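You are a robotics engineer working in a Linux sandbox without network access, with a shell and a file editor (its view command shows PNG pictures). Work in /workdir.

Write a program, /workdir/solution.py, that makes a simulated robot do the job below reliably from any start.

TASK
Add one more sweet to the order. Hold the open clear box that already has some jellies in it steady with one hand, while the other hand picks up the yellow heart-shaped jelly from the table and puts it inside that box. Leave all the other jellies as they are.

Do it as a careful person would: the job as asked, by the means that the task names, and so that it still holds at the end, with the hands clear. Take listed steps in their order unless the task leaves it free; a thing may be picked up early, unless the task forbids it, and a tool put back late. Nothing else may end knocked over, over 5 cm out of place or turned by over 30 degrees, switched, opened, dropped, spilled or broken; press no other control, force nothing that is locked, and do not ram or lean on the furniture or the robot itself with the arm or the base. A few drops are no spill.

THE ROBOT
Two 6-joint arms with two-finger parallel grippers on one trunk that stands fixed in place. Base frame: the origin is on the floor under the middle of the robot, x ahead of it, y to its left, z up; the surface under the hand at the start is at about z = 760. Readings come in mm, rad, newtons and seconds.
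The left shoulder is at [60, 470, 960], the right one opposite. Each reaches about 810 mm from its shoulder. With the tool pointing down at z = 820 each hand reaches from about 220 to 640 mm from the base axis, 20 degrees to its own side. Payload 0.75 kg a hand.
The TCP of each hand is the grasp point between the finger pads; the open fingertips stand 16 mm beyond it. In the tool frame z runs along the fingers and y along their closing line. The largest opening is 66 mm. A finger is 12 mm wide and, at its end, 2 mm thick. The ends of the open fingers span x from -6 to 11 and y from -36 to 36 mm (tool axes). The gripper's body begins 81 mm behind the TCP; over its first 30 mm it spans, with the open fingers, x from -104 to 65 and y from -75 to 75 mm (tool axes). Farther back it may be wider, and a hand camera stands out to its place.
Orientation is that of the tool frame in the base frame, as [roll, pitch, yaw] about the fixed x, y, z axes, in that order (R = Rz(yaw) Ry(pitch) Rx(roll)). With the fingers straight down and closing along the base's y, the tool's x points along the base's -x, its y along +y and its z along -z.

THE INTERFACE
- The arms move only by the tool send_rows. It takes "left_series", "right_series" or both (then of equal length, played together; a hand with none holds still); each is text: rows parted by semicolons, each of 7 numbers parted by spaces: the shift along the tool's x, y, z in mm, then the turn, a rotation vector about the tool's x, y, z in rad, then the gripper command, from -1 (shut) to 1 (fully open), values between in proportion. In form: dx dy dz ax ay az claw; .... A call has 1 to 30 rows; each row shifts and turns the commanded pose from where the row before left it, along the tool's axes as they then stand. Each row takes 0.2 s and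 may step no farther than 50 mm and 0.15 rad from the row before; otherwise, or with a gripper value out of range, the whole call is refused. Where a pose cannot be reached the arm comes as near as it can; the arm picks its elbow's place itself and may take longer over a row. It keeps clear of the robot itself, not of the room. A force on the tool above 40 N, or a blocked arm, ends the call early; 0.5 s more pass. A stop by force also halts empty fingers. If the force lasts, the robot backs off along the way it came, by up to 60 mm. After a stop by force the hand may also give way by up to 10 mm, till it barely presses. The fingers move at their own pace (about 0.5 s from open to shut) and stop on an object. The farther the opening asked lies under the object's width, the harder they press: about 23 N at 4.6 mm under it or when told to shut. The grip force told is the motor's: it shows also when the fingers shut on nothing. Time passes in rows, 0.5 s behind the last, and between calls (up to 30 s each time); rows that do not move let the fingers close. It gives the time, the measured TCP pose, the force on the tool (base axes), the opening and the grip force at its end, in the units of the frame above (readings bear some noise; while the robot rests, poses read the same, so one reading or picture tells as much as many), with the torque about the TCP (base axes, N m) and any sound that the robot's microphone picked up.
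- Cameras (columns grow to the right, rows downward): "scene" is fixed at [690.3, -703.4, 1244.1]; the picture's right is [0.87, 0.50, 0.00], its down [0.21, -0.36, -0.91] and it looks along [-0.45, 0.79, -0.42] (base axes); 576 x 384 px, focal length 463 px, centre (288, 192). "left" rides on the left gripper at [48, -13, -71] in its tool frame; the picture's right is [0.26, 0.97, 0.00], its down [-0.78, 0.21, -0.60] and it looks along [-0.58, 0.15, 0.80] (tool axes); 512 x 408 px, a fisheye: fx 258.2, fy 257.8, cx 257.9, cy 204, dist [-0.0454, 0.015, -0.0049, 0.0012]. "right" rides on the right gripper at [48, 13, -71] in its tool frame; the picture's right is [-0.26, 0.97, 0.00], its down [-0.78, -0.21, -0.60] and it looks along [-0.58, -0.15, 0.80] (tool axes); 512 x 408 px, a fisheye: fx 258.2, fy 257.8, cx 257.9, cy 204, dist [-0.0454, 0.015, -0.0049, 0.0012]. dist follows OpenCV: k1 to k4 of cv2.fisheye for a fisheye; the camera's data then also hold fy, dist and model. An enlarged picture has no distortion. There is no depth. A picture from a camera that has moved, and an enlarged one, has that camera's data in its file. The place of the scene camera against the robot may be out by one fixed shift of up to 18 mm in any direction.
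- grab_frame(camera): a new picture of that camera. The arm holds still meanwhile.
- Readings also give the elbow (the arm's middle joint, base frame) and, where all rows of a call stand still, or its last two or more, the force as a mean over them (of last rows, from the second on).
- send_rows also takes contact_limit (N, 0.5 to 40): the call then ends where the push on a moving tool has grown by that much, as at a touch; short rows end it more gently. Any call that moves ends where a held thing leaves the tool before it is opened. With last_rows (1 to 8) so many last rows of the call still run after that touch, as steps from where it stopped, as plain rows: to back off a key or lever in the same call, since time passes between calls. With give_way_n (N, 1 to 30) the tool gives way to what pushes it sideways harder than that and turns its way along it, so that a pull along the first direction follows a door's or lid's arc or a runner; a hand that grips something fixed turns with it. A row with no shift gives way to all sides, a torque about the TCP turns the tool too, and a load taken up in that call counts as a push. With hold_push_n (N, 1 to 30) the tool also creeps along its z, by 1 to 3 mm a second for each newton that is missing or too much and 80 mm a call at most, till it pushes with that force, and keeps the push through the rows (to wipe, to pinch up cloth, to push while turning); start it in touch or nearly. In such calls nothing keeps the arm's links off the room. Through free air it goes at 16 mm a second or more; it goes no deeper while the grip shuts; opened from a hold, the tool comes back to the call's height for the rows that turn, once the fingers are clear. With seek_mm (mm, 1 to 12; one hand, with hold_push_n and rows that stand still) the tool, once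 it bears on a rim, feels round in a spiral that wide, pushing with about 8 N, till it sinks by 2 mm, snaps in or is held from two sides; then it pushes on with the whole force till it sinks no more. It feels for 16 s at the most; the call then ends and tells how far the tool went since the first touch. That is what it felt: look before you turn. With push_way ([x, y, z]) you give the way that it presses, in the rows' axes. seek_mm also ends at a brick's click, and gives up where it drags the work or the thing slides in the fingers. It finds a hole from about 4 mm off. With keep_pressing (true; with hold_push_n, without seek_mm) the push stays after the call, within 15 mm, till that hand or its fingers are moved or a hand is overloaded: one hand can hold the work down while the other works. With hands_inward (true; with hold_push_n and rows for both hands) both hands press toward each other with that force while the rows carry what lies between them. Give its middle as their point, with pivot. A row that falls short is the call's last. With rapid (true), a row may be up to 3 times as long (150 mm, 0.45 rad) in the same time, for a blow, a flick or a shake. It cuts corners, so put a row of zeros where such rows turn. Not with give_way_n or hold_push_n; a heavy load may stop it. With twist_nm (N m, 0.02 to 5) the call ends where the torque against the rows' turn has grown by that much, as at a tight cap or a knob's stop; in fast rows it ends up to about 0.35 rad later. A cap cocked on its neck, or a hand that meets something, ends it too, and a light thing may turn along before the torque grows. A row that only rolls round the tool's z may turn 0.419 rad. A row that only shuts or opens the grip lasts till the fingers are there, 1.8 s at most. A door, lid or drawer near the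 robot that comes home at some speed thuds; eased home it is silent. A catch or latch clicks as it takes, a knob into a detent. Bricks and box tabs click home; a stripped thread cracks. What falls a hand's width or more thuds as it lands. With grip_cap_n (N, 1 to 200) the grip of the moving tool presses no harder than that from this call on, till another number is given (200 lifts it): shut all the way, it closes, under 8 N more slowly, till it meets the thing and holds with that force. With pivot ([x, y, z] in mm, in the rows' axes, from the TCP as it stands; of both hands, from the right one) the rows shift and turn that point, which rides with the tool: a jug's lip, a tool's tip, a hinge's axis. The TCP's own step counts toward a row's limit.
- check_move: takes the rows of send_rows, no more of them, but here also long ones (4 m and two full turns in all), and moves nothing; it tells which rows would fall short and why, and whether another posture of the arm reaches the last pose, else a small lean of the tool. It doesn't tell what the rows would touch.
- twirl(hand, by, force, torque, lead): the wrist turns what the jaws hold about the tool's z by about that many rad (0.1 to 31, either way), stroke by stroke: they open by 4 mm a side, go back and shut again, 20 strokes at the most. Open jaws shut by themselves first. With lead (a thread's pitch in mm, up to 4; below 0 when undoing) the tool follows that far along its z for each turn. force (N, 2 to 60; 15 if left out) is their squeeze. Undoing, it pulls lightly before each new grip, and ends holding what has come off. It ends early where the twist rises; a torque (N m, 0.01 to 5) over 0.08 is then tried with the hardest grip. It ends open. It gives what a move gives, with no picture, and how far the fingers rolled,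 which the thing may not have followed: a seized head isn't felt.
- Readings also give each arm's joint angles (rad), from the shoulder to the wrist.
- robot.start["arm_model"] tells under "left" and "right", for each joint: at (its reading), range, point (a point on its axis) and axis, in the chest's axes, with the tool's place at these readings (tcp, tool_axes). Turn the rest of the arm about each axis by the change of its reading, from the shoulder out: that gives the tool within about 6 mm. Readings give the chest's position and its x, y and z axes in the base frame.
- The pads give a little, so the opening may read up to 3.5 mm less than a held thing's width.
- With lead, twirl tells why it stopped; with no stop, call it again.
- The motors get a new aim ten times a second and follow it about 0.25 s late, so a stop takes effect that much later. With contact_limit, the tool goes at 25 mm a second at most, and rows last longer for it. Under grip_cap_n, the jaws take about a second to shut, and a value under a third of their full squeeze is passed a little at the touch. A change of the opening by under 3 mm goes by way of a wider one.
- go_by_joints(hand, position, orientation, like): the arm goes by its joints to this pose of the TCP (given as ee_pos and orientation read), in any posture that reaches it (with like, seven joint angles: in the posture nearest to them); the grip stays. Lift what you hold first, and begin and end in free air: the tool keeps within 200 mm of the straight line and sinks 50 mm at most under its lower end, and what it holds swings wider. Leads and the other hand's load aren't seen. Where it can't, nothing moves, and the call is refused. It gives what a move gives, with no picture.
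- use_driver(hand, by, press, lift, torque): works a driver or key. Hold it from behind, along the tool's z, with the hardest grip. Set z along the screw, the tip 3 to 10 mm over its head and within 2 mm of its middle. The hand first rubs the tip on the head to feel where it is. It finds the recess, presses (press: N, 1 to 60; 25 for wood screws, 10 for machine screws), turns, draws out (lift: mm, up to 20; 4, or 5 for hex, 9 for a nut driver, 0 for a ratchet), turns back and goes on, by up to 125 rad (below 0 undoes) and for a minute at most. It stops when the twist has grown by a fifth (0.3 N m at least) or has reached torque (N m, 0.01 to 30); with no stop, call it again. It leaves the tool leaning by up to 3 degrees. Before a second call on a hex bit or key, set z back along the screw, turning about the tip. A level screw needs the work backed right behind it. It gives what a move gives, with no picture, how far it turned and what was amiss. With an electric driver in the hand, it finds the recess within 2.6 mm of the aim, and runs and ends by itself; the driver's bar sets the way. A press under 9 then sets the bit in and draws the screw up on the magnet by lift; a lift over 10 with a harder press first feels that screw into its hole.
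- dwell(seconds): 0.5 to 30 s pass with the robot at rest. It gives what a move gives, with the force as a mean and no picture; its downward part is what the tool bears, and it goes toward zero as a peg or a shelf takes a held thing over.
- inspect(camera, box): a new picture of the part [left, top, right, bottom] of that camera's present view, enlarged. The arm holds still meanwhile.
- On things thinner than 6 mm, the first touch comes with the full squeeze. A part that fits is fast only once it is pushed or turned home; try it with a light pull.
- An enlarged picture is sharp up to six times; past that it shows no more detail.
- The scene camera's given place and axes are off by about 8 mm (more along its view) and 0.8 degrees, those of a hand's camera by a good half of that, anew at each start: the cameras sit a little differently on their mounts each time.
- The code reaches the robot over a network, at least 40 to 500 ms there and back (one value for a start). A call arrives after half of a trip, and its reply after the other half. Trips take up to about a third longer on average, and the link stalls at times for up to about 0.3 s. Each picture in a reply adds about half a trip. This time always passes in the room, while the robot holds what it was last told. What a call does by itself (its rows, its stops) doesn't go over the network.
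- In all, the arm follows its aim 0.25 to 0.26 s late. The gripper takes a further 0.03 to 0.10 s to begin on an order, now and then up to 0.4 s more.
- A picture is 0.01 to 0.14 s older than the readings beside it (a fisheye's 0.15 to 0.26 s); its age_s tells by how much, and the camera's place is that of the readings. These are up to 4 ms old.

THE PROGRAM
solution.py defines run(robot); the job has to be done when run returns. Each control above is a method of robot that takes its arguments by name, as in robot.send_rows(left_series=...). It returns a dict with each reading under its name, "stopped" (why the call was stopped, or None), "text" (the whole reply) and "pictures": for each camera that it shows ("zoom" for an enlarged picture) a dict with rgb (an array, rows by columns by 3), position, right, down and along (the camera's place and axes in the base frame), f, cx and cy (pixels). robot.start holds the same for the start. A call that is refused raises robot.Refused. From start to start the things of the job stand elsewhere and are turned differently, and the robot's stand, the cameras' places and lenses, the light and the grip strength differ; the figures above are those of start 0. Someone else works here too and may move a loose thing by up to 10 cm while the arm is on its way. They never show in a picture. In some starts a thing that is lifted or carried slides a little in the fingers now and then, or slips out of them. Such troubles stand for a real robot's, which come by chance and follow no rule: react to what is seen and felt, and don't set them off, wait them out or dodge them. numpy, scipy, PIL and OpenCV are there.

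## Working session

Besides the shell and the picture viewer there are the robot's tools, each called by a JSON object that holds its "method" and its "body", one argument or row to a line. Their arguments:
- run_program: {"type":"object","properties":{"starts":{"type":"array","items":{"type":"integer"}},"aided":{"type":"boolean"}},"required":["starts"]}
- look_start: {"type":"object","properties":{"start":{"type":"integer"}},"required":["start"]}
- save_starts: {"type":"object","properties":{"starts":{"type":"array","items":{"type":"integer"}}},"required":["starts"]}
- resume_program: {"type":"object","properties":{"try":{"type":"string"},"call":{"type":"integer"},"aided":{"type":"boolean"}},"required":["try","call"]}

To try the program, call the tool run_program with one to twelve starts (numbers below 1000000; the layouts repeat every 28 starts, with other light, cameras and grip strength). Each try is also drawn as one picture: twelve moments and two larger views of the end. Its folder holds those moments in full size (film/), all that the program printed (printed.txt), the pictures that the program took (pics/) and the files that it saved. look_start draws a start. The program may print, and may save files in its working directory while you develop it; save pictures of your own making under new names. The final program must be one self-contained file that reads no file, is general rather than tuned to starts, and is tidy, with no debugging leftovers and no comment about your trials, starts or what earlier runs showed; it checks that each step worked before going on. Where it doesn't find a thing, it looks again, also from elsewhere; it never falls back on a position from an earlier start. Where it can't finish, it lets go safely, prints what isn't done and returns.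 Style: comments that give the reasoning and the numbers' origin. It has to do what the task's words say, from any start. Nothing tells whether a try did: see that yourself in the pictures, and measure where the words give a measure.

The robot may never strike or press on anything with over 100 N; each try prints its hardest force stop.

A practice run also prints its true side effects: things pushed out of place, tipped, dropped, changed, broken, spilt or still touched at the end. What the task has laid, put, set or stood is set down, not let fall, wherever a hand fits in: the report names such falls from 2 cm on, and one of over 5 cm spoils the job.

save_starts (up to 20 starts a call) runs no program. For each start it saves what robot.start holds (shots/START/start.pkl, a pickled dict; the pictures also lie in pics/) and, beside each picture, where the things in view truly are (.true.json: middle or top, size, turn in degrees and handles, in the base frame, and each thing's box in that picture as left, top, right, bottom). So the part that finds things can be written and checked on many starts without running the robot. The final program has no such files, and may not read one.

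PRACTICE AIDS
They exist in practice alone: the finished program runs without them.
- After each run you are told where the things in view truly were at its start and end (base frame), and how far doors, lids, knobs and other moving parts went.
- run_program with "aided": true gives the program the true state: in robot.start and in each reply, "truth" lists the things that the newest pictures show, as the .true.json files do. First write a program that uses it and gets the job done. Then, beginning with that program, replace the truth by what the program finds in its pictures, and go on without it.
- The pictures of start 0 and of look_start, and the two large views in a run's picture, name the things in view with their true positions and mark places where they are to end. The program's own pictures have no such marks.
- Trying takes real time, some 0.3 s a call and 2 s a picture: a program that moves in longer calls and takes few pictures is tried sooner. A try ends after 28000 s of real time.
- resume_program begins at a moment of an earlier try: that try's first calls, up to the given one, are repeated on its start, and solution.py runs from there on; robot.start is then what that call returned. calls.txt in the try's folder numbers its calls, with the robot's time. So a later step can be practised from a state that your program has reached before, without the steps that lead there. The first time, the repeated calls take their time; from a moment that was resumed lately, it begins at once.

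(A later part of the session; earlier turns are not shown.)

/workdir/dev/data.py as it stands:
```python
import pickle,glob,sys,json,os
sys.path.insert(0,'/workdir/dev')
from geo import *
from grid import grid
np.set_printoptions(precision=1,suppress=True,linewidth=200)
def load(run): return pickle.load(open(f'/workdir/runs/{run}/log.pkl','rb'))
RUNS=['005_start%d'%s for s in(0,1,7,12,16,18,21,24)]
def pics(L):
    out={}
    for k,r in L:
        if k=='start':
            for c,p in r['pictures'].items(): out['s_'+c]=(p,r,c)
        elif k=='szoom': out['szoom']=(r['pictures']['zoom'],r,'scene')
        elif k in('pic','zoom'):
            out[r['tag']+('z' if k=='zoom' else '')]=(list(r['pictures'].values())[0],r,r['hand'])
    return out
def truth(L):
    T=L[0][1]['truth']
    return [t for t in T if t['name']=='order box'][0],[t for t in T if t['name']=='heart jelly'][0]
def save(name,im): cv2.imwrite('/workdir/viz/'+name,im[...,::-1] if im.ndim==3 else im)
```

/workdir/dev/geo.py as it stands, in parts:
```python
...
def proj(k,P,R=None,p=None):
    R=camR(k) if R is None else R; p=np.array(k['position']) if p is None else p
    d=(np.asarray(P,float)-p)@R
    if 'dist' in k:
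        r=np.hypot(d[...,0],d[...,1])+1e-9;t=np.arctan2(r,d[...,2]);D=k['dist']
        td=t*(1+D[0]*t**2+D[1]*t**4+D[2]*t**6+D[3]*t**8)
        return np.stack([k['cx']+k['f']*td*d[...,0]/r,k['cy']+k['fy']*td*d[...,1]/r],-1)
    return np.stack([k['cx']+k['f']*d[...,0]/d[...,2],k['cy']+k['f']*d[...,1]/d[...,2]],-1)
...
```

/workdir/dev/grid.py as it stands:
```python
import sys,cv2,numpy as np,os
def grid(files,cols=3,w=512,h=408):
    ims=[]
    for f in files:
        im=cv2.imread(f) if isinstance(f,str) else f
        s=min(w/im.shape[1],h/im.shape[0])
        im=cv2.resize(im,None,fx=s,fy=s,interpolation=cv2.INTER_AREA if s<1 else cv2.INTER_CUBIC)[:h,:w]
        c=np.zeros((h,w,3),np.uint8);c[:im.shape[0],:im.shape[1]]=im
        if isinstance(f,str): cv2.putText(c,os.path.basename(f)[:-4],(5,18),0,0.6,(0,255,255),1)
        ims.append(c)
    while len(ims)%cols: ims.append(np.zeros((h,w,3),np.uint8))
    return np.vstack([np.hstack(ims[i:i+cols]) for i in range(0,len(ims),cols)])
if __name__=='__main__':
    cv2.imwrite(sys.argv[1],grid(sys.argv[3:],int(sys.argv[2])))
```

View /workdir/viz/a.png

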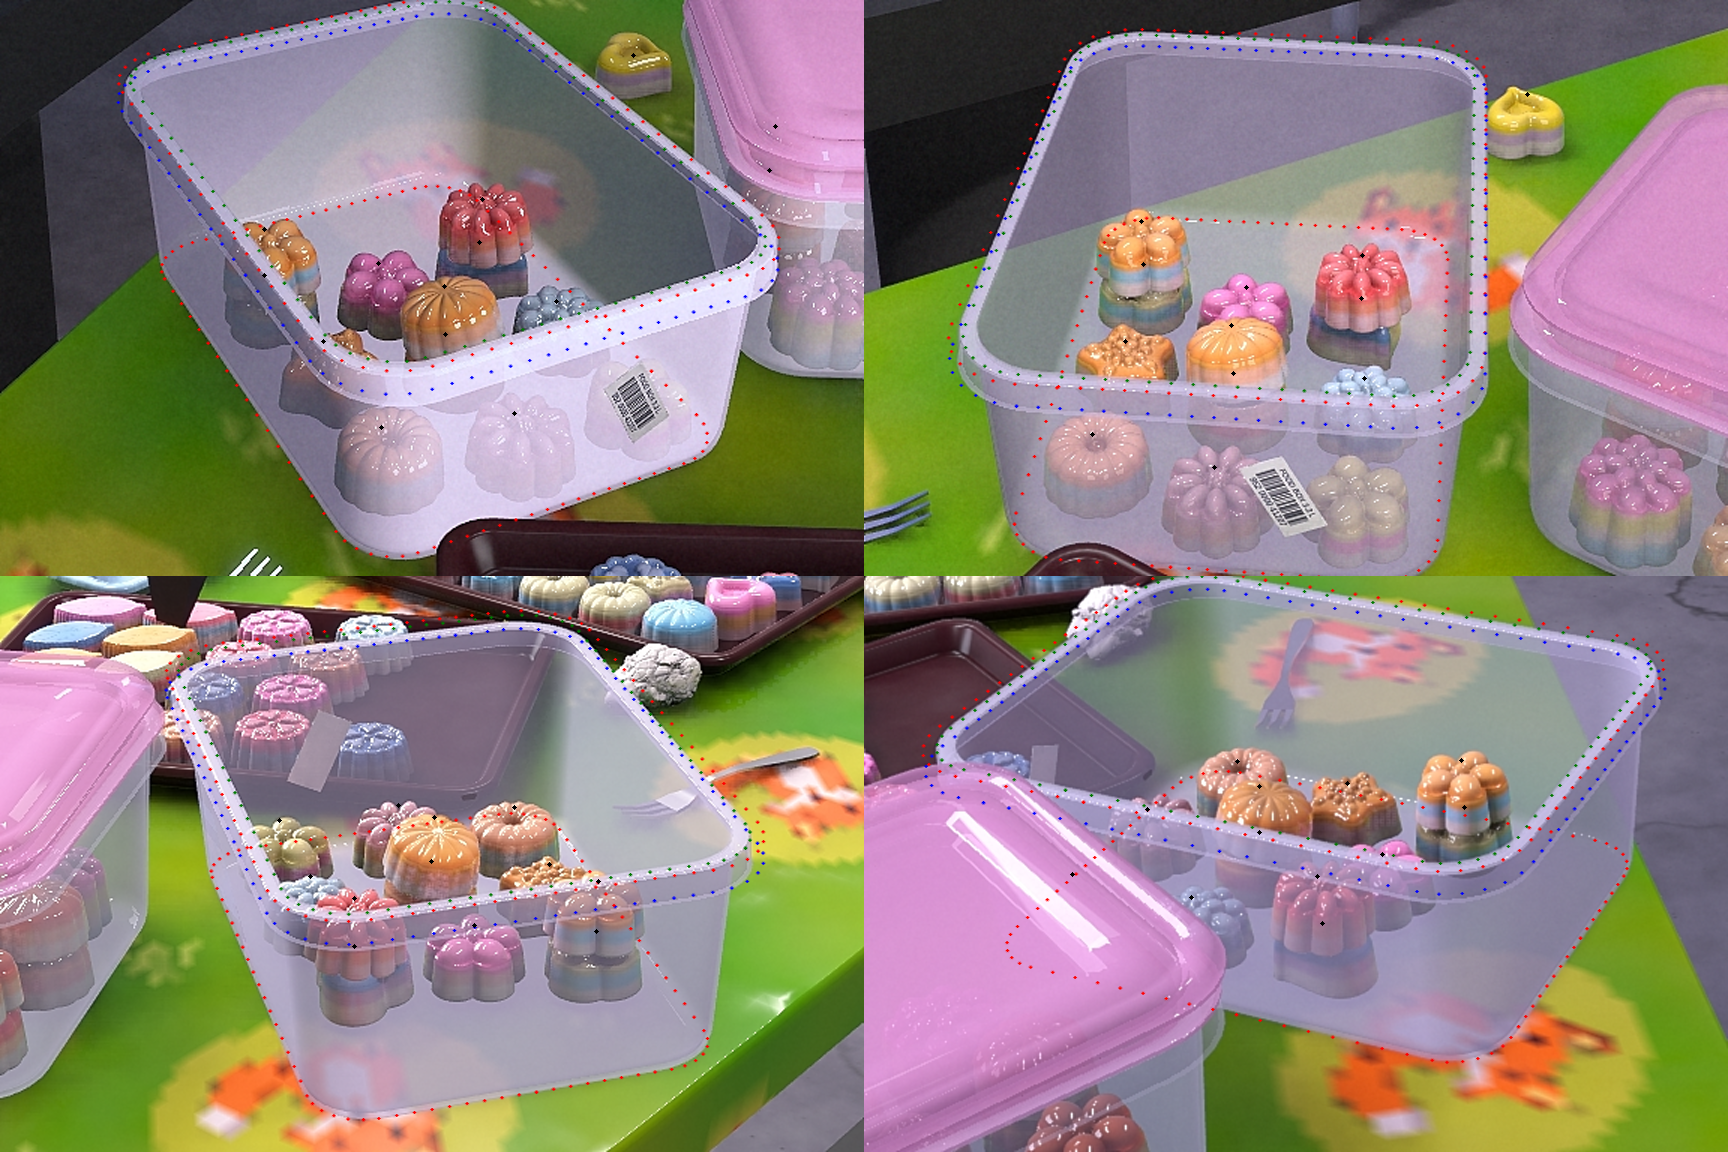

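```bash
cd /workdir && cat > dev/boxfit0.py <<'E'
import sys;sys.path.insert(0,'/workdir/dev')
from data import *
def ring(a,b,r,z):
    P=[];N=[]
    for k,(sx,sy) in enumerate([(1,1),(-1,1),(-1,-1),(1,-1)]):
        for t in np.linspace(0,1,8):
            an=(k+t)*np.pi/2;n=np.array([np.cos(an),np.sin(an)]);P.append([sx*(a-r),sy*(b-r)]+r*n);N.append(n)
        nx,ny=[(-1,1),(-1,-1),(1,-1),(1,1)][k]
        p0=P[-1];p1=np.array([nx*(a-r),ny*(b-r)])+r*n
        for t in np.linspace(0,1,24)[1:-1]:P.append(p0+(p1-p0)*t);N.append(n)
    P=np.array(P);return np.c_[P,np.full(len(P),z)],np.c_[N,np.zeros(len(P))]
def samp(I,q,border=0): 
    s=q.shape[:-1];q=q.reshape(-1,q.shape[-2] if q.ndim>2 else 1,2).astype('f4')
    return cv2.remap(I,q[...,0],q[...,1],cv2.INTER_LINEAR,borderValue=border).reshape(s+I.shape[2:])
def place(k,x,R0,t0,P):
    c=np.array(k['position']);return (P@R0.T+t0-c)@Rot.from_rotvec(x[3:]).as_matrix().T+c+x[:3]
def outline(k,x,R0,t0,sh):
    a,b,r,zt,zs,da=sh
    P1,N=ring(a-da,b-da,r-da,zt);P2,_=ring(a,b,r,zs)
    q1=proj(k,place(k,x,R0,t0,P1));q2=proj(k,place(k,x,R0,t0,P2))
    t=proj(k,place(k,x,R0,t0,P1+np.cross(N,[0,0,1])))-q1;n=np.c_[t[:,1],-t[:,0]];n/=np.linalg.norm(n,axis=1)[:,None]
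    low=((q2-q1)*n).sum(1)>0
    return np.where(low[:,None],q2,q1),n,low
def icp(k,R0,t0,sh,x,wins=(30,20,12,8,5,3,3)):
    rgb=k['rgb'].astype('f4');I=cv2.GaussianBlur(rgb[...,2],(0,0),.8)
    free=cv2.erode((cv2.GaussianBlur(rgb.max(2),(0,0),1)>60).astype('f4'),np.ones((3,3)))
    for w in wins:
        q,n,low=outline(k,x,R0,t0,sh);s=np.arange(-w-1,w+1.1,.5)
        Q=q[:,None]+s[:,None]*n[:,None];pr=samp(I,Q,np.nan)
        g=np.nan_to_num(pr[:,:-4]-pr[:,4:])*(pr[:,:-4]>110);i=g.argmax(1);ok=g.max(1)>15
        e=q+s[2:-2][i][:,None]*n
        ok&=np.hypot(e[:,0]-k['cx'],e[:,1]-k['cy'])<258
        f=lambda y:np.r_[((outline(k,y,R0,t0,sh)[0]-e)*n).sum(1)[ok],y/[8,8,8,.05,.05,.05]]
        x=least_squares(f,x,loss='cauchy',f_scale=max(1,w/4),x_scale=[1,1,1,.005,.005,.005]).x
    r=f(x)[:-6];ok[ok]=abs(r)<2.5
    return x,e,n,ok
def jelly_obs(k,x,R0,t0,J):
    out=[]
    g=np.arange(-24,24.1,.5);G=np.stack([*np.meshgrid(g,g),np.zeros((len(g),)*2)],-1)
    rr,aa=np.meshgrid(np.arange(2,13,1.),np.arange(60)*np.pi/30);D=np.stack([rr*np.cos(aa),rr*np.sin(aa)],-1)*2
    for P in J:
        q=proj(k,place(k,x,R0,t0,P+G));pa=samp(k['rgb'].astype('f4'),q)
        if pa[16:-16,16:-16].max(2).min()<70: continue
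        I=pa[...,1]+pa[...,0];I=cv2.GaussianBlur(I,(0,0),1)-cv2.GaussianBlur(I,(0,0),5)
        best=[]
        for dy in np.arange(-8,8.1,.5):
            for dx in np.arange(-8,8.1,.5):
                v=samp(I,D+[48+2*dx,48+2*dy]);v=v-v.mean(0);v=v.reshape(5,12,-1)
                best.append(((v.mean(0)**2).mean()/(v**2).mean(),dx,dy))
        s,dx,dy=max(best)
        if s>.55: out.append((P,proj(k,place(k,x,R0,t0,P+[dx,dy,0])),s,dx,dy))
    return out
Rb=Rot.from_euler('z',55,degrees=True).as_matrix()
JW=np.array([[367,-166,803],[406,-136,782],[435,-96,803],[413,-196,784],[497,-198,783],[528,-155,782.]])
J=(JW-[430,-147,760])@Rb
if __name__=='__main__':
    sh=np.array([92,123,30,95,86,.5]);obs=[]
    for run in RUNS:
        L=load(run);P=pics(L);b,h=truth(L);B=np.array([*b['centre'][:2],760])
        for tag in('r1000','r945','r905','p970','p910'):
            k=P[tag][0]
            x,e,n,ok=icp(k,Rb,B,sh,np.zeros(6));jo=jelly_obs(k,x,Rb,B,J)
            print(run,tag,x[:3],np.degrees(x[3:]),ok.sum(),len(jo),np.array([j[3:] for j in jo]).mean(0) if jo else '')
            obs.append((run,tag,{a:v for a,v in k.items() if a!='rgb'},B,x,e,n,ok,jo))
    pickle.dump(obs,open('dev/obs.pkl','wb'))
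E
time python3 dev/boxfit0.py
```

```text
005_start0 r1000 [-4.5 -4.7 10.7] [ 2.6  1.7 -3.9] 61 2 [ 0.8 -3.2]
005_start0 r945 [-9.9 -3.1  6.4] [ 2.1  0.1 -3.7] 36 0 
005_start0 r905 [-14.2  -0.5  -0.3] [ 0.7 -2.  -3.3] 30 0 
005_start0 p970 [-1.9  1.7 10.2] [0.1 2.3 6.3] 58 0 
005_start0 p910 [ 7.7 13.6  5.3] [-2.7  4.6  6.3] 48 0 
005_start1 r1000 [-4.  -2.2  7.4] [-0.6  0.4 -3.5] 61 2 [ 0.2 -2.8]
005_start1 r945 [-7.7 -4.7  2.7] [-0.3 -0.6 -3.1] 38 0 
005_start1 r905 [-10.1  -1.9   0. ] [-1.3 -1.8 -2.7] 31 0 
005_start1 p970 [6.3 1.1 1.9] [3.2 0.4 0.1] 59 1 [-0.5 -2.5]
005_start1 p910 [ 8.6 -0.8  0.7] [ 3.5  0.9 -0.3] 43 0 
005_start7 r1000 [ 0.8 -4.4 -1.3] [-0.8 -1.5 -2.3] 64 2 [-0.2 -1.8]
005_start7 r945 [-2.2 -0.4  2.4] [-2.  -1.2 -1.1] 42 0 
005_start7 r905 [-2.3  3.1  3.8] [-2.7  0.1 -0.9] 31 1 [ 1.5 -4.5]
005_start7 p970 [-1.8  2.6  6.3] [ 1.1 -1.2 -0.6] 64 2 [-0.2 -1. ]
005_start7 p910 [-0.8  1.   6.3] [ 1.5 -1.   0.2] 41 2 [-1.  -1.8]
005_start12 r1000 [-1.6 -2.5 -3.9] [-0.4 -2.7  1.5] 65 2 [-0.5 -2. ]
005_start12 r945 [-1.1 -0.1 -3.1] [-1.5 -2.   2.4] 44 0 
005_start12 r905 [-10.4  27.6  17.9] [-7.5  1.9  2.3] 28 0 
005_start12 p970 [ 0.7  2.9 12.3] [ 0.7 -2.  -2.9] 54 2 [-0.8 -1. ]
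005_start12 p910 [ 6.   2.6 11.3] [ 0.6 -0.7 -3.4] 42 2 [-0.5 -2. ]
005_start16 r1000 [ 1.  -9.7 -3.1] [-3.1 -3.1  5.2] 69 2 [-0.2 -2.2]
005_start16 r945 [ 1.7 -5.6 -0.3] [-4.2 -1.5  6.5] 50 0 
005_start16 r905 [-0.3 -5.6 -3.8] [-4.2 -1.7  7.1] 41 0 
005_start16 p970 [-6.1  2.8  3.9] [-0.3  1.1  0.7] 69 1 [ 0.  -2.5]
005_start16 p910 [-2.9  4.   2.7] [-0.7  1.6  0.9] 48 1 [ 0. -3.]
005_start18 r1000 [-6.5 -8.6  6.9] [4.9 1.3 1.5] 56 2 [ 0.2 -2.8]
005_start18 r945 [-10.5   3.3   7.3] [2.  0.2 0.9] 36 0 
005_start18 r905 [-12.7   0.6   4. ] [ 3.  -1.3  0.5] 24 0 
005_start18 p970 [-0.1  7.3  6.9] [-1.5  1.  -0.1] 65 0 
005_start18 p910 [1.5 4.8 5.2] [-1.2  1.4 -0. ] 41 0 
005_start21 r1000 [-3.4 -1.2 12.3] [ 3.8  0.5 -3. ] 58 0 
005_start21 r945 [-3.4 -7.1  5.7] [ 5.  -0.8 -3.5] 33 0 
005_start21 r905 [-12.6  -7.1 -35.9] [ -0.4 -11.4  -2.4] 35 0 
005_start21 p970 [-29.7  -9.2  11.7] [ 1.  -6.8 -6. ] 65 0 
005_start21 p910 [-20.9 -14.1  11.7] [ 1.2 -5.8 -5.2] 65 0 
005_start24 r1000 [-3.2 -4.5  6.6] [2.1 1.2 0.1] 59 2 [ 0.  -2.5]
005_start24 r945 [-4.4 -1.1  6.1] [ 1.2  1.  -0. ] 38 0 
005_start24 r905 [-8.2 -1.2 -0.9] [ 0.6 -1.4 -0.1] 30 0 
005_start24 p970 [-3.4  8.8 -1.3] [ 2.1 -1.8  3. ] 65 2 [-0.5 -1. ]
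005_start24 p910 [-2.4  4.7 -2. ] [ 2.9 -1.6  2.1] 45 2 [-0.8 -1.5]
real	0m19.355s
user	0m19.413s
sys	0m0.116s
```

```bash
cd /workdir && python3 - <<'E'
import sys;sys.path.insert(0,'dev')
from boxfit0 import *
sh=np.array([92,123,30,95,86,.5]);ims=[]
for run,tag,k,B,x,e,n,ok,jo in pickle.load(open('dev/obs.pkl','rb')):
    if (run[9:],tag) in(('7','r1000'),('7','p970'),('21','p970'),('0','r945')):
        im=cv2.resize(pics(load(run))[tag][0]['rgb'],None,fx=2.5,fy=2.5,interpolation=cv2.INTER_CUBIC)
        d=lambda q,c,r=10:cv2.circle(im,tuple((((q+.5)*2.5-.5)*8).astype(int)),r,c,-1,cv2.LINE_AA,3)
        for q,o in zip(outline(k,x,Rb,B,sh)[0],ok): d(q,(255,0,0) if o else (0,0,255))
        for q in proj(k,place(k,x,Rb,B,J)):d(q,(0,0,0),14)
        ims.append(im[:560,350:1180])
save('a.png',grid(ims,2,830,560))
E
```

```text
(no output)
```

View /workdir/viz/a.png

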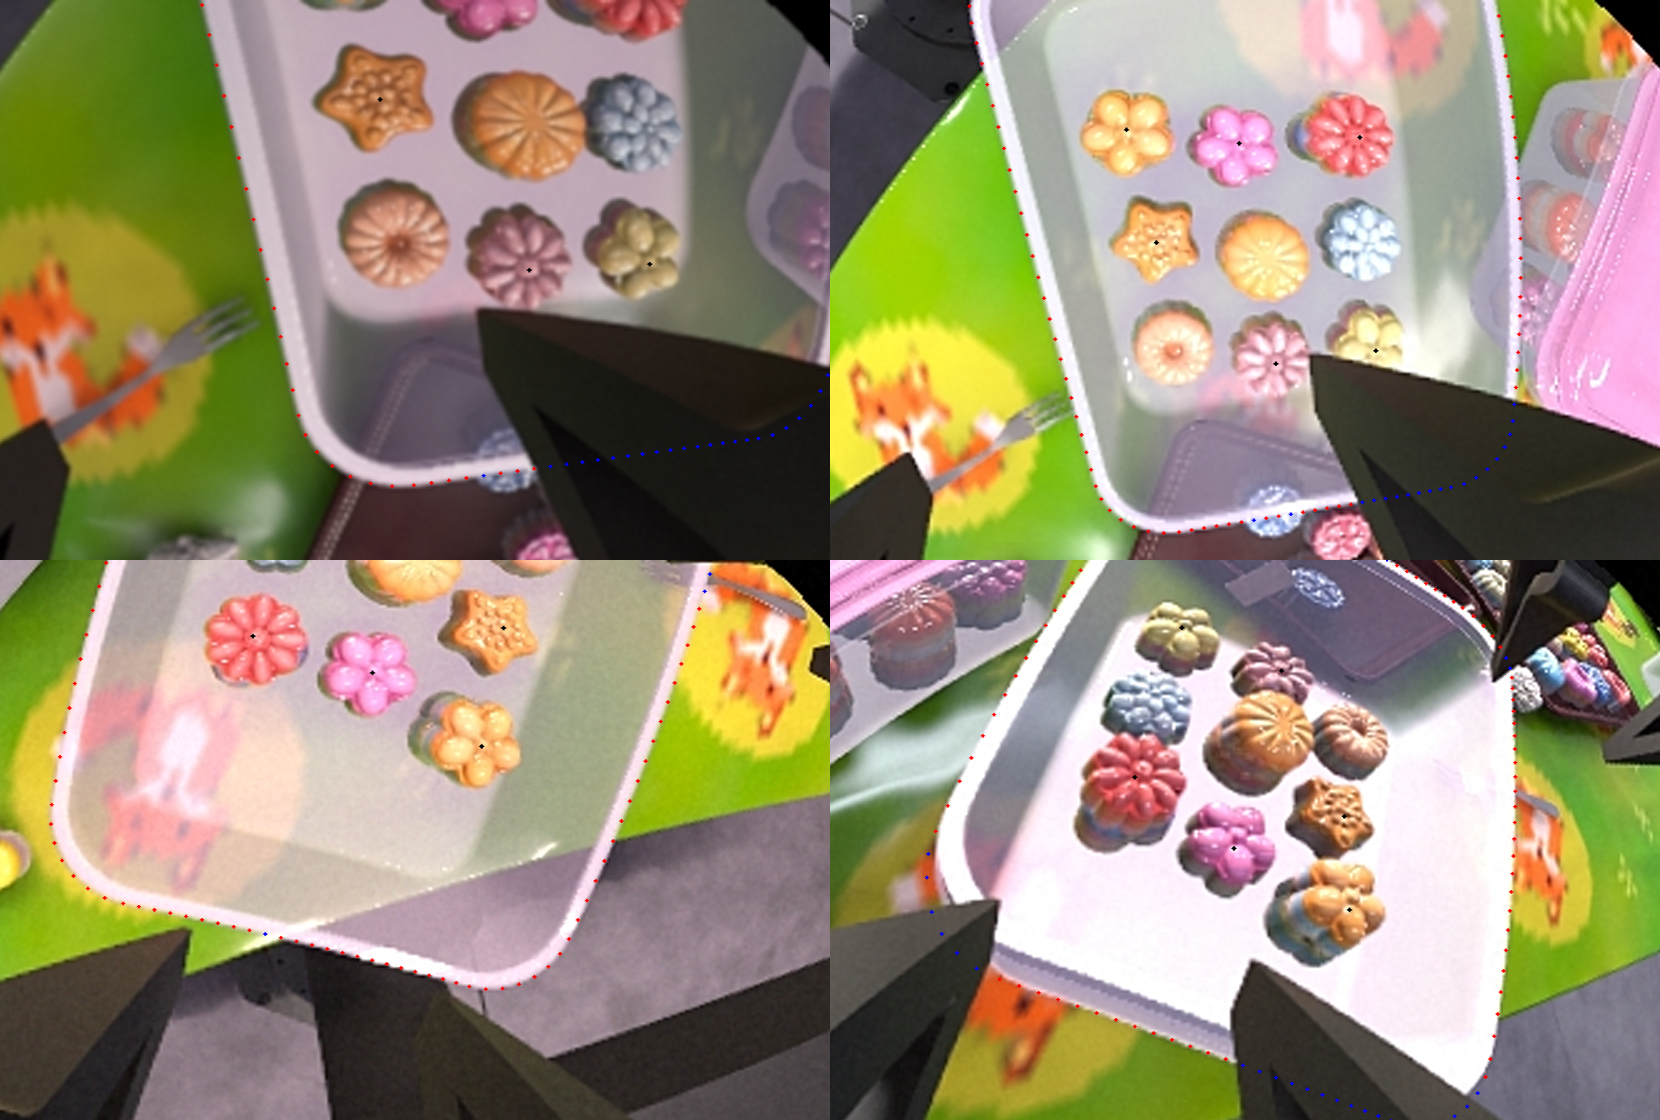

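```bash
cd /workdir && sed -i 's/if s>.55/if s>.36/; s/in(.r1000.,.r945.,.r905.,.p970.,.p910.)/in("s_right","r1000","r945","p970","p910")/' dev/boxfit0.py && python3 dev/boxfit0.py >/dev/null && python3 - <<'E'
import sys;sys.path.insert(0,'dev')
from boxfit0 import *
O=[o for o in pickle.load(open('dev/obs.pkl','rb')) if len(o[-1])>=3 and np.median([np.hypot(*j[3:]) for j in o[-1]])<4]
print(len(O),sum(len(o[-1]) for o in O),[o[1] for o in O])
def res(o,x,sh):
    run,tag,k,B,_,e,n,ok,jo=o
    return np.r_[((outline(k,x,Rb,B,sh)[0]-e)*n).sum(1)[ok],(proj(k,place(k,x,Rb,B,np.array([j[0] for j in jo])))-[j[1] for j in jo]).ravel()]
from scipy.sparse import lil_matrix
def f(y): return np.concatenate([res(o,y[6+6*i:12+6*i],y[:6]) for i,o in enumerate(O)]+[[y[4]-86,(y[3]-95)*3]])
y=np.r_[[92,123,30,95,86,.5],np.concatenate([o[4] for o in O])]
ns=[len(res(o,o[4],y[:6])) for o in O];S=lil_matrix((sum(ns)+2,len(y)));S[:,:6]=1;a=0
for i,n in enumerate(ns):S[a:a+n,6+6*i:12+6*i]=1;a+=n
s=least_squares(f,y,loss='cauchy',f_scale=.7,x_scale='jac',jac_sparsity=S,max_nfev=200)
print(s.x[:6],np.median(abs(s.fun)))
for i,o in enumerate(O):
    x=s.x[6+6*i:12+6*i]
    if o[0][9:] in('0','1','7'):print(o[:2],x[:3],np.degrees(x[3:]))
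E
```

```text
19 67 ['s_right', 'p970', 'p970', 'p910', 'r1000', 'p970', 'p910', 'r1000', 'p970', 'p910', 's_right', 'p970', 'p910', 'r1000', 's_right', 's_right', 'r1000', 'p970', 'p910']
[ 92.2 123.2  32.6  94.6  86.    0.4] 0.16905393835224028
('005_start0', 's_right') [-6.3 -8.8 14.4] [ 1.7  2.1 -3.1]
('005_start0', 'p970') [-1.1  1.6 10.1] [0.1 2.5 6.2]
('005_start1', 'p970') [6.5 1.  1.8] [3.2 0.4 0.1]
('005_start1', 'p910') [ 8.7 -1.   0.6] [ 3.5  0.9 -0.3]
('005_start7', 'r1000') [ 1.3 -4.5 -1.8] [-0.8 -1.5 -2.4]
('005_start7', 'p970') [-1.6  2.4  6.3] [ 1.2 -1.2 -0.6]
('005_start7', 'p910') [-0.9  0.8  6.3] [ 1.6 -1.   0.2]
```

```bash
cd /workdir && cat > dev/plan0.py <<'E'
import numpy as np
from scipy.spatial.transform import Rotation as Rot
from scipy.optimize import differential_evolution
np.set_printoptions(precision=1,suppress=True,linewidth=200)
def hand(g):
    P=[]
    zs=np.arange(16,-74,-5.)
    for s in(1,-1):
        for sx in(1,-1):
            for yy in(np.interp(-zs,[-16,35,73],[2,27,28]),np.interp(-zs,[-16,73],[0,8])):
                P.append(np.c_[2.5+sx*np.interp(-zs,[-16,50,60,73],[5.5,29,27,20]),s*(g/2+yy),zs])
    F=np.vstack(P)
    blk=lambda x,y,z:np.stack(np.meshgrid(*[np.linspace(a,b,int(abs(b-a)/5)+1) for a,b in(x,y,z)]),-1).reshape(-1,3)
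    B=np.vstack([blk((-18,23),(-76,76),(-73,-73)),blk((-18,-18),(-76,76),(-73,-100)),blk((-37,-23),(-10,10),(-87,-87)),blk((44,68),(-25,0),(-70,-70)),blk((-110,-90),(-23,23),(-97,-97))])
    return F,B
def sdf(P):
    t=np.clip(P[:,2],0,95)/95;r=20+7*t
    a=abs(P[:,0])-(78+9*t-r);b=abs(P[:,1])-(109+9*t-r)
    return np.hypot(np.maximum(a,0),np.maximum(b,0))+np.minimum(np.maximum(a,b),0)-r
J=np.array([[-51.7,40.7,47],[-4.8,26,26],[44.6,25.2,46],[-50,-14,26],[-3,-29,48],[49,-30,27]])
a=np.linspace(0,2*np.pi,16,endpoint=False)
H=np.vstack([np.c_[2.5+20*np.cos(a),19*np.sin(a),np.full(16,z)] for z in(24,6)])
F,B=hand(46)
Rb=Rot.from_euler('z',55,degrees=True).as_matrix()
def ev(x,box,L):
    u,v,h,psi,th,ph=x
    R=Rot.from_euler('xyz',[ph,th,90+psi],degrees=True).as_matrix()@np.diag([-1.,1,-1])
    Hh=H@R.T;p=np.array([u,v,0])-[*Hh.mean(0)[:2],Hh[:,2].min()-3-h]
    f=np.vstack([F@R.T,Hh])+p;b=B@R.T+p
    d=sdf(f);c1=np.where(f[:,2]<96,-d,np.hypot(np.maximum(-d,0),f[:,2]-96)).min()
    d=sdf(b);c2=np.where(b[:,2]<96,np.where(d>45,d,np.maximum(-d,b[:,2]-96)),np.hypot(np.maximum(abs(d-3)-3,0),b[:,2]-96)).min()
    cj=np.maximum(np.hypot(f[:,None,0]-J[:,0],f[:,None,1]-J[:,1])-20.5,f[:,None,2]-J[:,2]).min()
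    w=Rb@(p-200*R[:,2])+[*box,760];reach=L-np.linalg.norm(w-[60,470,960])
    return c1,c2,cj,reach
for box,hs in(((430,-47),(0,)),((480,-97),(0,)),((430,-147),(0,5,15)),((480,-197),(15,30,45)),((462,-162),(15,30))):
    for h in hs:
        def c(x):
            c1,c2,cj,r=ev([x[0],x[1],h,*x[2:]],box,601);return -min(c1,c2+5,cj)+3*max(0,-r)
        s=differential_evolution(c,[(-50,60),(20,95),(-100,100),(-5,45),(-30,30)],seed=1,maxiter=80,popsize=14,polish=False)
        print(box,h,s.x,np.array(ev([*s.x[:2],h,*s.x[2:]],box,601)))
E
time python3 dev/plan0.py
```

```text
(430, -47) 0 [ 45.9  78.3   2.8  -3.2 -21.7] [10.5 17.2 10.5 13.7]
(480, -97) 0 [20.3 67.5 -1.6 10.2 -3.1] [7.7 6.1 7.7 0.1]
(430, -147) 0 [-14.1  70.8   0.2  11.2  13.7] [ 3.8 -1.2  3.8  0.1]
(430, -147) 5 [-17.   71.5   0.6  10.5  15.7] [ 4.5 -0.5  4.5  0. ]
(430, -147) 15 [ 5.6 55.6  2.4 24.6  7.6] [ 6.1  0.9  5.9 27.2]
(480, -197) 15 [13.9 42.3 -7.5 42.9  1.2] [ -5.1 -10.2  -5.2   0. ]
(480, -197) 30 [-9.6 37.6  1.5 45.  14. ] [ 2.5 -2.5  2.4  0. ]
(480, -197) 45 [-0.4 39.5  1.2 41.9 16. ] [12.   7.  11.9  0.2]
(462, -162) 15 [ 3.7 54.4  2.4 26.3  6.6] [5.8 0.8 5.8 0.2]
(462, -162) 30 [-2.9 54.8  1.8 25.  13.7] [9.8 6.8 9.6 3.5]
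real	0m8.459s
user	0m8.557s
sys	0m0.056s
```

```bash
cd /workdir && python3 - <<'E'
import sys;sys.path.insert(0,'dev')
from boxfit0 import *
ims=[];z=[]
g=np.arange(-50,50,.5);G=np.stack([*np.meshgrid(g,g,indexing='ij'),np.zeros((len(g),)*2)],-1)
for tag in('s_left','h980','h890','h835','h835z'):
  for r in RUNS:
    L=load(r);P=pics(L);b,h=truth(L);k=P[tag][0]
    ims.append(samp(k['rgb'],proj(k,G+[*h['centre'][:2],778])))
save('a.png',grid(ims,8,200,200))
for r in RUNS[:4]: print(truth(load(r))[1])
E
```

```text
{'name': 'heart jelly', 'centre': [428.0, 112.0, 769.0], 'corners': [[411.0, 103.0, 761.0], [425.0, 90.0, 760.0], [449.0, 114.0, 766.0], [421.0, 132.0, 760.0]], 'top_z': 782.0}
{'name': 'heart jelly', 'centre': [382.0, 149.0, 769.0], 'corners': [[369.0, 132.0, 760.0], [387.0, 131.0, 761.0], [403.0, 158.0, 760.0], [370.0, 166.0, 766.0]], 'top_z': 782.0}
{'name': 'heart jelly', 'centre': [392.0, 160.0, 769.0], 'corners': [[379.0, 143.0, 760.0], [409.0, 151.0, 761.0], [412.0, 169.0, 760.0], [380.0, 177.0, 766.0]], 'top_z': 782.0}
{'name': 'heart jelly', 'centre': [380.0, 102.0, 769.0], 'corners': [[365.0, 90.0, 761.0], [381.0, 80.0, 760.0], [400.0, 108.0, 766.0], [369.0, 120.0, 760.0]], 'top_z': 782.0}
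```

View /workdir/viz/a.png

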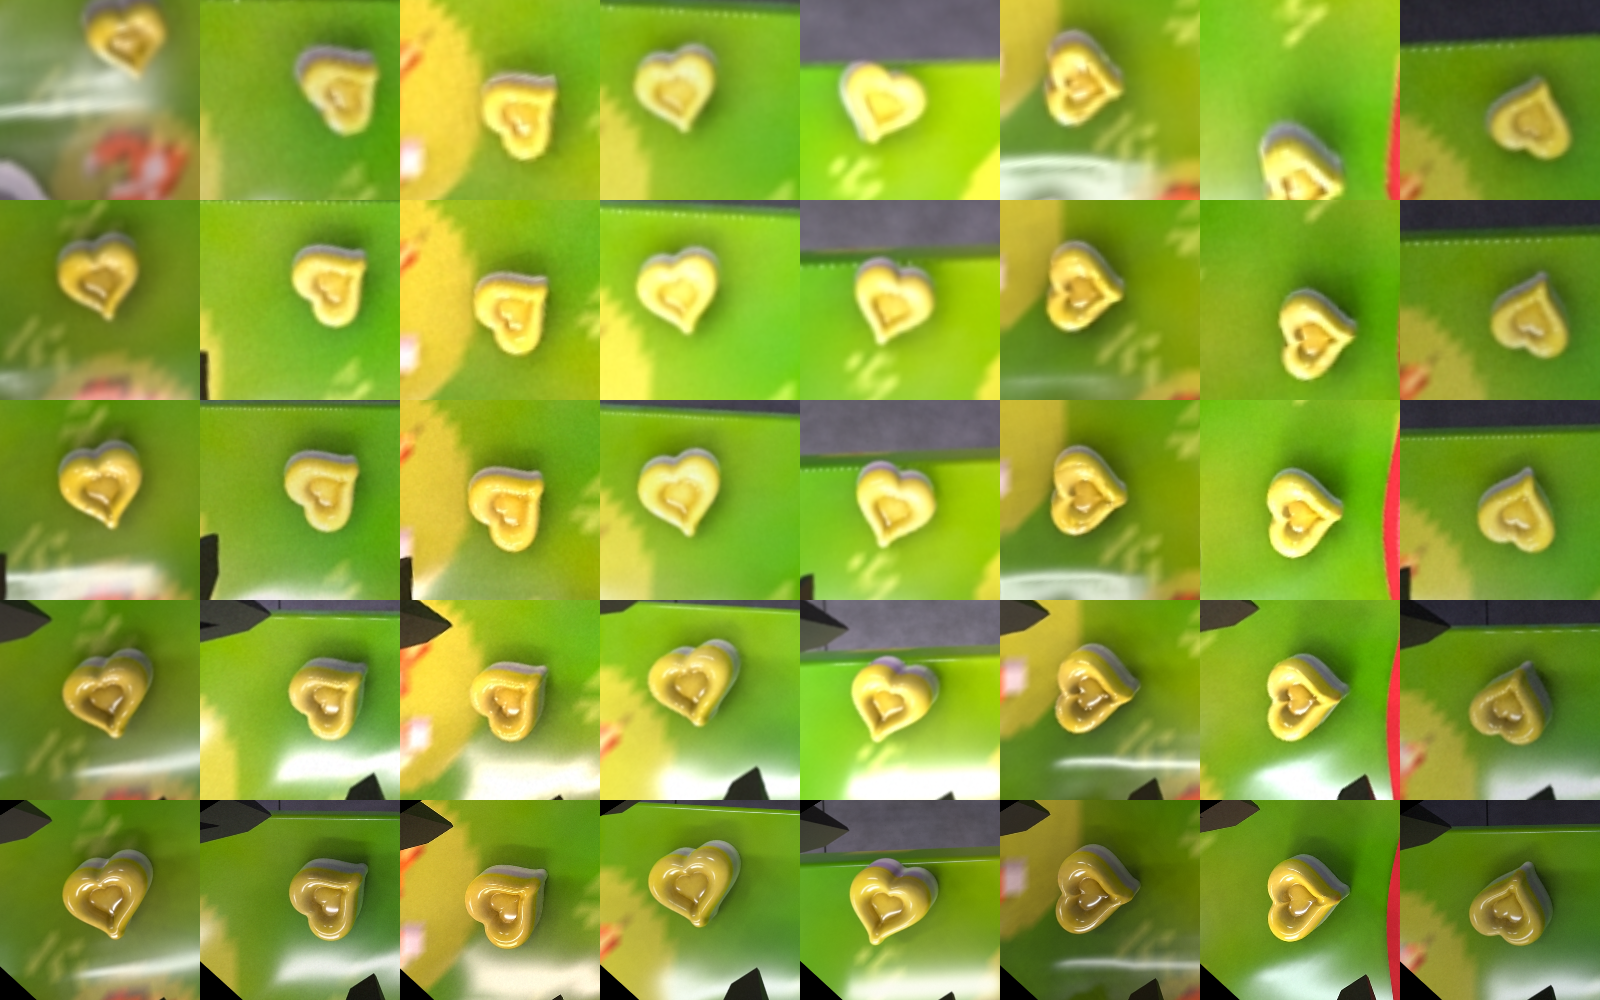

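```bash
cd /workdir && cat > dev/fing0.py <<'E'
import sys;sys.path.insert(0,'/workdir/dev')
from boxfit0 import *
def toolcam(st,h):
    k=dict(st['pictures'][h]);R=Rot.from_euler('xyz',st[h+'_orientation']).as_matrix()
    k['position']=R.T@(k['position']-st[h+'_ee_pos'])
    for a in('right','down','along'):k[a]=R.T@k[a]
    return k
if __name__=='__main__':
    ims=[]
    for h in('left','right'):
      for s in (0,1,2,3):
        st=pickle.load(open(f'shots/{s}/start.pkl','rb'));k=toolcam(st,h)
        print(k['position'],k['along']*100,k['f'],k['cx'],k['cy'])
        im=cv2.resize((255*(k['rgb']/255.)**.6).astype('u1'),None,fx=2,fy=2,interpolation=cv2.INTER_CUBIC)
        d=lambda q,c,r=8:cv2.circle(im,tuple((((q+.5)*2-.5)*8).astype(int)),r,c,-1,cv2.LINE_AA,3)
        for sg in(1,-1):
            for a,b in(([8,35,16],[26,60,-35]),([-3,33,16],[-21,37,-35]),([8,33,16],[-3,33,16])):
                for q in proj(k,np.linspace(a,b,15)*[1,sg,1]):d(q,(255,0,0))
        ims.append(im[200:500,212:812])
    save('a.png',grid(ims[:3]+ims[4:7],3,600,300))
E
python3 dev/fing0.py
```

```text
[ 47.7 -12.4 -71.1] [-57.7  15.3  80.2] 258.2 257.9 204.0
[ 48.1 -12.5 -70.9] [-57.7  15.2  80.3] 258.2 257.9 204.0
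[ 48.5 -12.2 -71.1] [-57.7  15.3  80.3] 258.2 257.9 204.0
[ 47.8 -13.1 -71.3] [-57.6  15.3  80.3] 258.2 257.9 204.0
[ 48.2  13.3 -70.7] [-57.7 -15.2  80.3] 258.2 257.9 204.0
[ 48.6  13.  -70.7] [-57.7 -15.4  80.2] 258.2 257.9 204.0
[ 48.5  12.3 -70.4] [-57.7 -15.2  80.3] 258.2 257.9 204.0
[ 47.7  12.8 -70.8] [-57.8 -15.4  80.2] 258.2 257.9 204.0
```

View /workdir/viz/a.png

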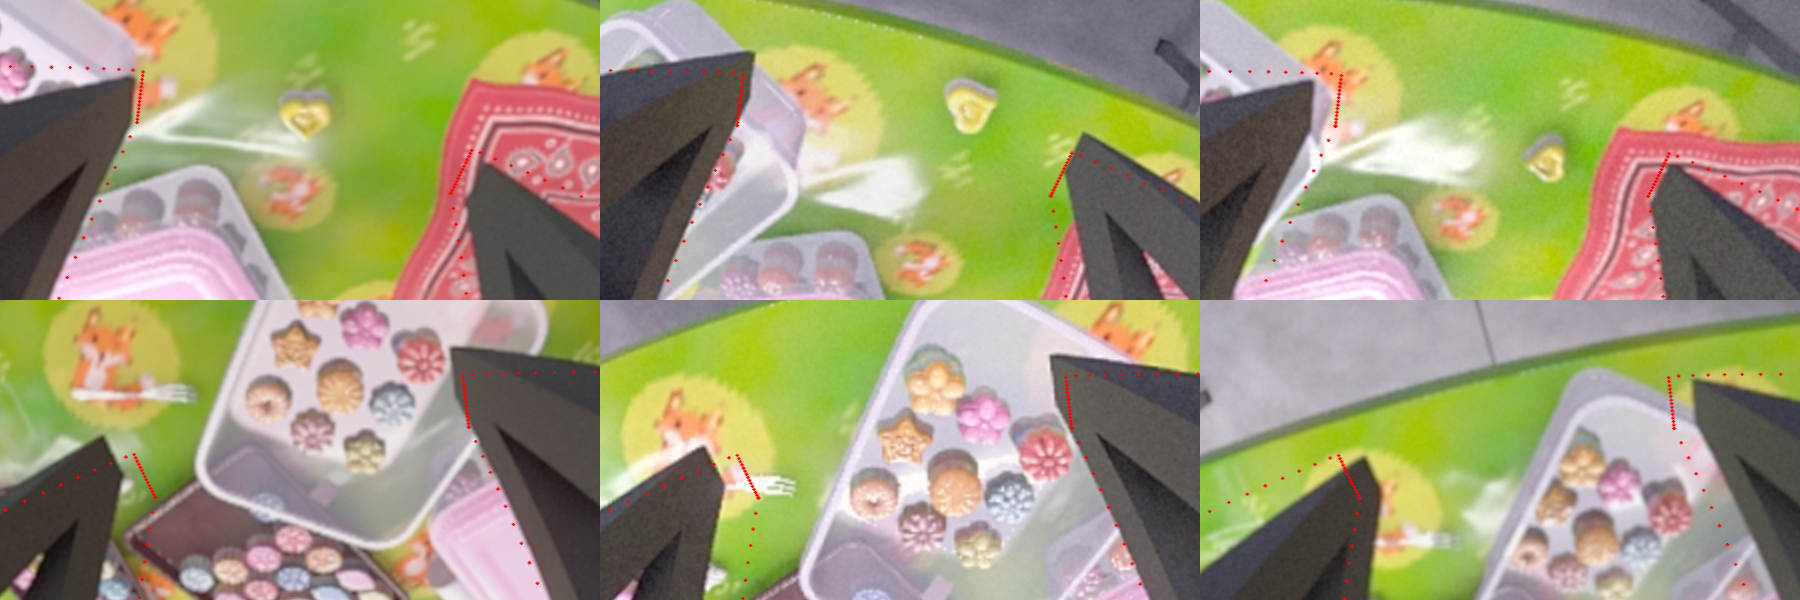

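```bash
cd /workdir && cat > dev/fing1.py <<'E'
import sys;sys.path.insert(0,'/workdir/dev')
from fing0 import *
from scipy.sparse import lil_matrix
def model(sh,g=66):
    xa,xb,xo,xi,yt=sh
    E=[([xa,yt+2,16],[xo,60,-35]),([xb,yt,16],[xi,37,-35]),([xa,yt,16],[xb,yt,16])]
    t=np.linspace(.05,.75,14)[:,None]
    P=[];T=[];S=[]
    for sg in(1,-1):
        for i,(a,b) in enumerate(E):
            a=np.array(a)*[1,sg,1];b=np.array(b)*[1,sg,1]
            tt=t if i<2 else np.linspace(.15,.85,14)[:,None]
            P.append(a+(b-a)*tt);T.append(np.tile((b-a)/np.linalg.norm(b-a)*sg*(1 if i==0 else -1),(14,1)))
    return np.vstack(P),np.vstack(T)
def ol(k,x,sh):
    P,T=model(sh);q=proj(k,P-x[:3]);t=proj(k,P+T-x[:3])-q;n=np.c_[t[:,1],-t[:,0]];return q,n/np.linalg.norm(n,axis=1)[:,None]
sh=np.array([8,-3,24,-21,33.]);O=[]
for it in range(2):
  O=[]
  for h in('left','right'):
    for s in range(28):
        st=pickle.load(open(f'shots/{s}/start.pkl','rb'));k=toolcam(st,h)
        I=np.minimum(cv2.GaussianBlur(k['rgb'].max(2).astype('f4'),(0,0),.7),255)
        I=np.sqrt(I)*16
        x=np.zeros(3)
        for w in(25,15,8,4,3):
            q,n=ol(k,x,sh);ss=np.arange(-w-1,w+1.1,.5)
            pr=samp(I,q[:,None]+ss[:,None]*n[:,None]);g=(pr[:,4:]-pr[:,:-4])*(pr[:,:-4]<175);e=q+ss[2:-2][g.argmax(1)][:,None]*n;ok=g.max(1)>8
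            f=lambda y:((ol(k,y,sh)[0]-e)*n).sum(1)[ok]
            x=least_squares(f,x,loss='cauchy',f_scale=w/4).x
        O.append((k,x,e,n,ok))
  def f(y): return np.concatenate([((ol(k,y[5+3*i:8+3*i],y[:5])[0]-e)*n).sum(1)*ok for i,(k,x,e,n,ok) in enumerate(O)]+[[(y[0]+y[1]-5)*3,(y[4]-33)*10]])
  y=np.r_[sh,np.concatenate([o[1] for o in O])]
  S=lil_matrix((84*len(O)+2,len(y)));S[:,:5]=1
  for i in range(len(O)):S[84*i:84*i+84,5+3*i:8+3*i]=1
  r=least_squares(f,y,loss='soft_l1',jac_sparsity=S);sh=r.x[:5];X=r.x[5:].reshape(-1,3)
  print(sh,np.median(abs(r.fun)),np.percentile(abs(r.fun),95),X[:28].mean(0),X[28:].mean(0),X.std(0),abs(X).max(0))
print(r.fun[:-2].reshape(2,28,-1).mean(1))
E
python3 dev/fing1.py
```

```text
[  6.9  -1.9  20.3 -21.4  31.8] 0.21689126450585927 1.3365668795908785 [-2.5  1.4  4.5] [-2.5 -0.9  3.2] [3.7 3.1 4. ] [10.   8.3 12.2]
[  7.   -2.   17.4 -20.1  32.1] 0.2911632066623647 1.1009457290270088 [-2.1  1.3  3.7] [-2.2 -0.8  2.3] [3.7 3.1 4.1] [ 9.2  8.3 11.6]
[[-0.4 -0.2 -0.1 -0.   0.2  0.4  0.5  0.3  0.1 -0.  -0.1 -0.2 -0.2  0.  -0.  -0.1  0.1  0.1  0.1 -0.   0.1  0.   0.1  0.1  0.2  0.2  0.2  0.2 -0.3 -0.2 -0.2 -0.2 -0.1 -0.2 -0.2 -0.2 -0.1 -0.1 -0.
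  -0.1 -0.  -0.1 -0.6 -0.3 -0.2  0.1  0.4  0.6  0.5  0.3 -0.4 -0.6 -0.6 -0.2 -0.2 -0.5  0.1 -0.   0.  -0.1 -0.1 -0.1 -0.1  0.   0.  -0.  -0.  -0.  -0.  -0.2  0.1  0.1  0.1  0.   0.   0.1  0.1 -0.
  -0.   0.  -0.  -0.  -0.1  0. ]
 [-0.6 -0.4 -0.3  0.   0.3  0.4  0.7  0.4  0.  -0.4 -0.1 -0.2  0.  -0.6  0.1 -0.1 -0.  -0.   0.   0.  -0.   0.   0.   0.1  0.2  0.2  0.2  0.3  0.1 -0.  -0.  -0.1 -0.1 -0.1 -0.1 -0.1 -0.1 -0.  -0.1
  -0.1 -0.1 -0.1 -0.2 -0.2  0.   0.1  0.2  0.3  0.1  0.4 -0.1 -0.4 -1.2 -1.  -0.5 -0.2  0.1 -0.1 -0.  -0.1 -0.5 -0.7 -0.6 -0.3 -0.4 -0.1 -0.2 -0.3 -0.8 -0.5  0.1  0.2  0.2  0.2  0.2  0.1  0.2  0.1
   0.1  0.2  0.   0.1  0.   0.1]]
```

```bash
cd /workdir && cat > dev/fing2.py <<'E'
import sys;sys.path.insert(0,'/workdir/dev')
from fing0 import *
from scipy.sparse import lil_matrix
def model(sh,g):
    xa,xb,xo,xi,yt,yo,ta=sh;y=g/2+yt
    E=[([xa,y+ta,16],[xo,y+yo,-4]),([xb,y,16],[xi,y+3,-20]),([xa,y,16],[xb,y,16])]
    P=[];T=[]
    for sg in(1,-1):
        for i,(a,b) in enumerate(E):
            a=np.array(a)*[1,sg,1];b=np.array(b)*[1,sg,1]
            tt=np.linspace(.15,.85,10)[:,None]
            P.append(a+(b-a)*tt);T.append(np.tile((b-a)/np.linalg.norm(b-a)*sg*(1 if i==0 else -1),(10,1)))
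    return np.vstack(P),np.vstack(T)
def ol(k,x,sh,g):
    P,T=model(sh,g);q=proj(k,P-x[:3]);t=proj(k,P+T-x[:3])-q;n=np.c_[t[:,1],-t[:,0]];return q,n/np.linalg.norm(n,axis=1)[:,None]
sh=np.array([7,-2,12,-15,-1,11,1.5])
for it in range(2):
  O=[];X=[]
  for j,run in enumerate(RUNS):
    L=load(run);P=pics(L);k0=toolcam(L[0][1],'left');x=np.zeros(3)
    for tag in('s_left','h890','h835','p910','p850'):
        if tag not in P:continue
        k=dict(k0,rgb=P[tag][0]['rgb']);g=P[tag][1]['left_finger_gap']
        I=np.sqrt(cv2.GaussianBlur(k['rgb'].max(2).astype('f4'),(0,0),.7))*16;I=I*I/256
        for w in((25,15,8,4,3) if tag=='s_left' else (5,3)):
            q,n=ol(k,x,sh,g);ss=np.arange(-w-1,w+1.1,.25)
            pr=samp(I,q[:,None]+ss[:,None]*n[:,None]);gr=(pr[:,8:]-pr[:,:-8])*(pr[:,:-8]<130);e=q+ss[4:-4][gr.argmax(1)][:,None]*n;ok=gr.max(1)>8
            f=lambda y:((ol(k,y,sh,g)[0]-e)*n).sum(1)[ok]
            x=least_squares(f,x,loss='cauchy',f_scale=w/4).x
        if it and j<3:print(run,tag,x)
        O.append((k,j,e,n,ok,g))
    X.append(x)
  def f(y): return np.concatenate([((ol(k,y[7+3*i:10+3*i],y[:7],g)[0]-e)*n).sum(1)*ok for (k,i,e,n,ok,g) in O]+[[(y[0]+y[1]-5)*3]])
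  r=least_squares(f,np.r_[sh,np.concatenate(X)],loss='soft_l1');sh=r.x[:7];X=r.x[7:].reshape(-1,3)
  print(sh,np.median(abs(r.fun)),np.percentile(abs(r.fun),95),X.mean(0),X.std(0))
E
python3 dev/fing2.py
```

```text
[  7.5  -2.5  11.6 -14.1   0.2   9.8   1.4] 0.23167500308249156 0.726906380507407 [-0.6  1.2  0.5] [3.4 3.  3. ]
005_start0 s_left [-1.5 -0.3  5.3]
005_start0 h890 [-1.6 -0.4  5.7]
005_start0 h835 [-1.6 -0.4  5.8]
005_start0 p910 [-1.6 -0.3  5.6]
005_start0 p850 [-1.6 -0.3  5.6]
005_start1 s_left [-4.3 -1.6 -3.1]
005_start1 h890 [-4.3 -1.6 -3.1]
005_start1 h835 [-4.4 -1.6 -3.1]
005_start1 p910 [-4.2 -1.7 -3.6]
005_start1 p850 [-4.3 -1.7 -3.6]
005_start7 s_left [-0.5 -1.6  1.4]
005_start7 h890 [-0.5 -1.6  1.4]
005_start7 h835 [-0.5 -1.5  1.4]
005_start7 p910 [-0.5 -1.7  1.1]
005_start7 p850 [-0.6 -1.7  1.3]
[  7.5  -2.5  11.6 -14.1   0.1  10.3   1.6] 0.2303680728717996 0.67957688211489 [-0.6  1.2  0.6] [3.4 3.  3. ]
```

```bash
cd /workdir && cat > dev/heart0.py <<'E'
import sys;sys.path.insert(0,'/workdir/dev')
from boxfit0 import *
pts=[]
for s in range(28):
    h=[t for t in json.load(open(f'shots/{s}/pics/000_left.true.json'))['things'] if t['name']=='heart jelly'][0]
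    c=np.array(h['corners'])-h['centre'];tip=c[c[:,2]>-5]
    if len(tip)==1:
        a=np.arctan2(tip[0,1],tip[0,0])
        pts+=[(abs((np.degrees(np.arctan2(p[1],p[0])-a)+180)%360-180),np.hypot(*p[:2])) for p in c]
pts=np.array(sorted(pts))
for lo in range(0,180,15):
    m=(pts[:,0]>=lo)&(pts[:,0]<lo+15)
    if m.any():print(lo,m.sum(),pts[m].mean(0))
ims=[]
for r in RUNS:
    ims.append(pics(load(r))['h835z'][0]['rgb'][:260,130:390])
save('a.png',grid(ims,4,390,390))
E
python3 dev/heart0.py
```

```text
0 28 [ 0.  20.9]
90 45 [103.2  21.9]
105 11 [106.7  21.4]
150 28 [157.5  19.3]
```

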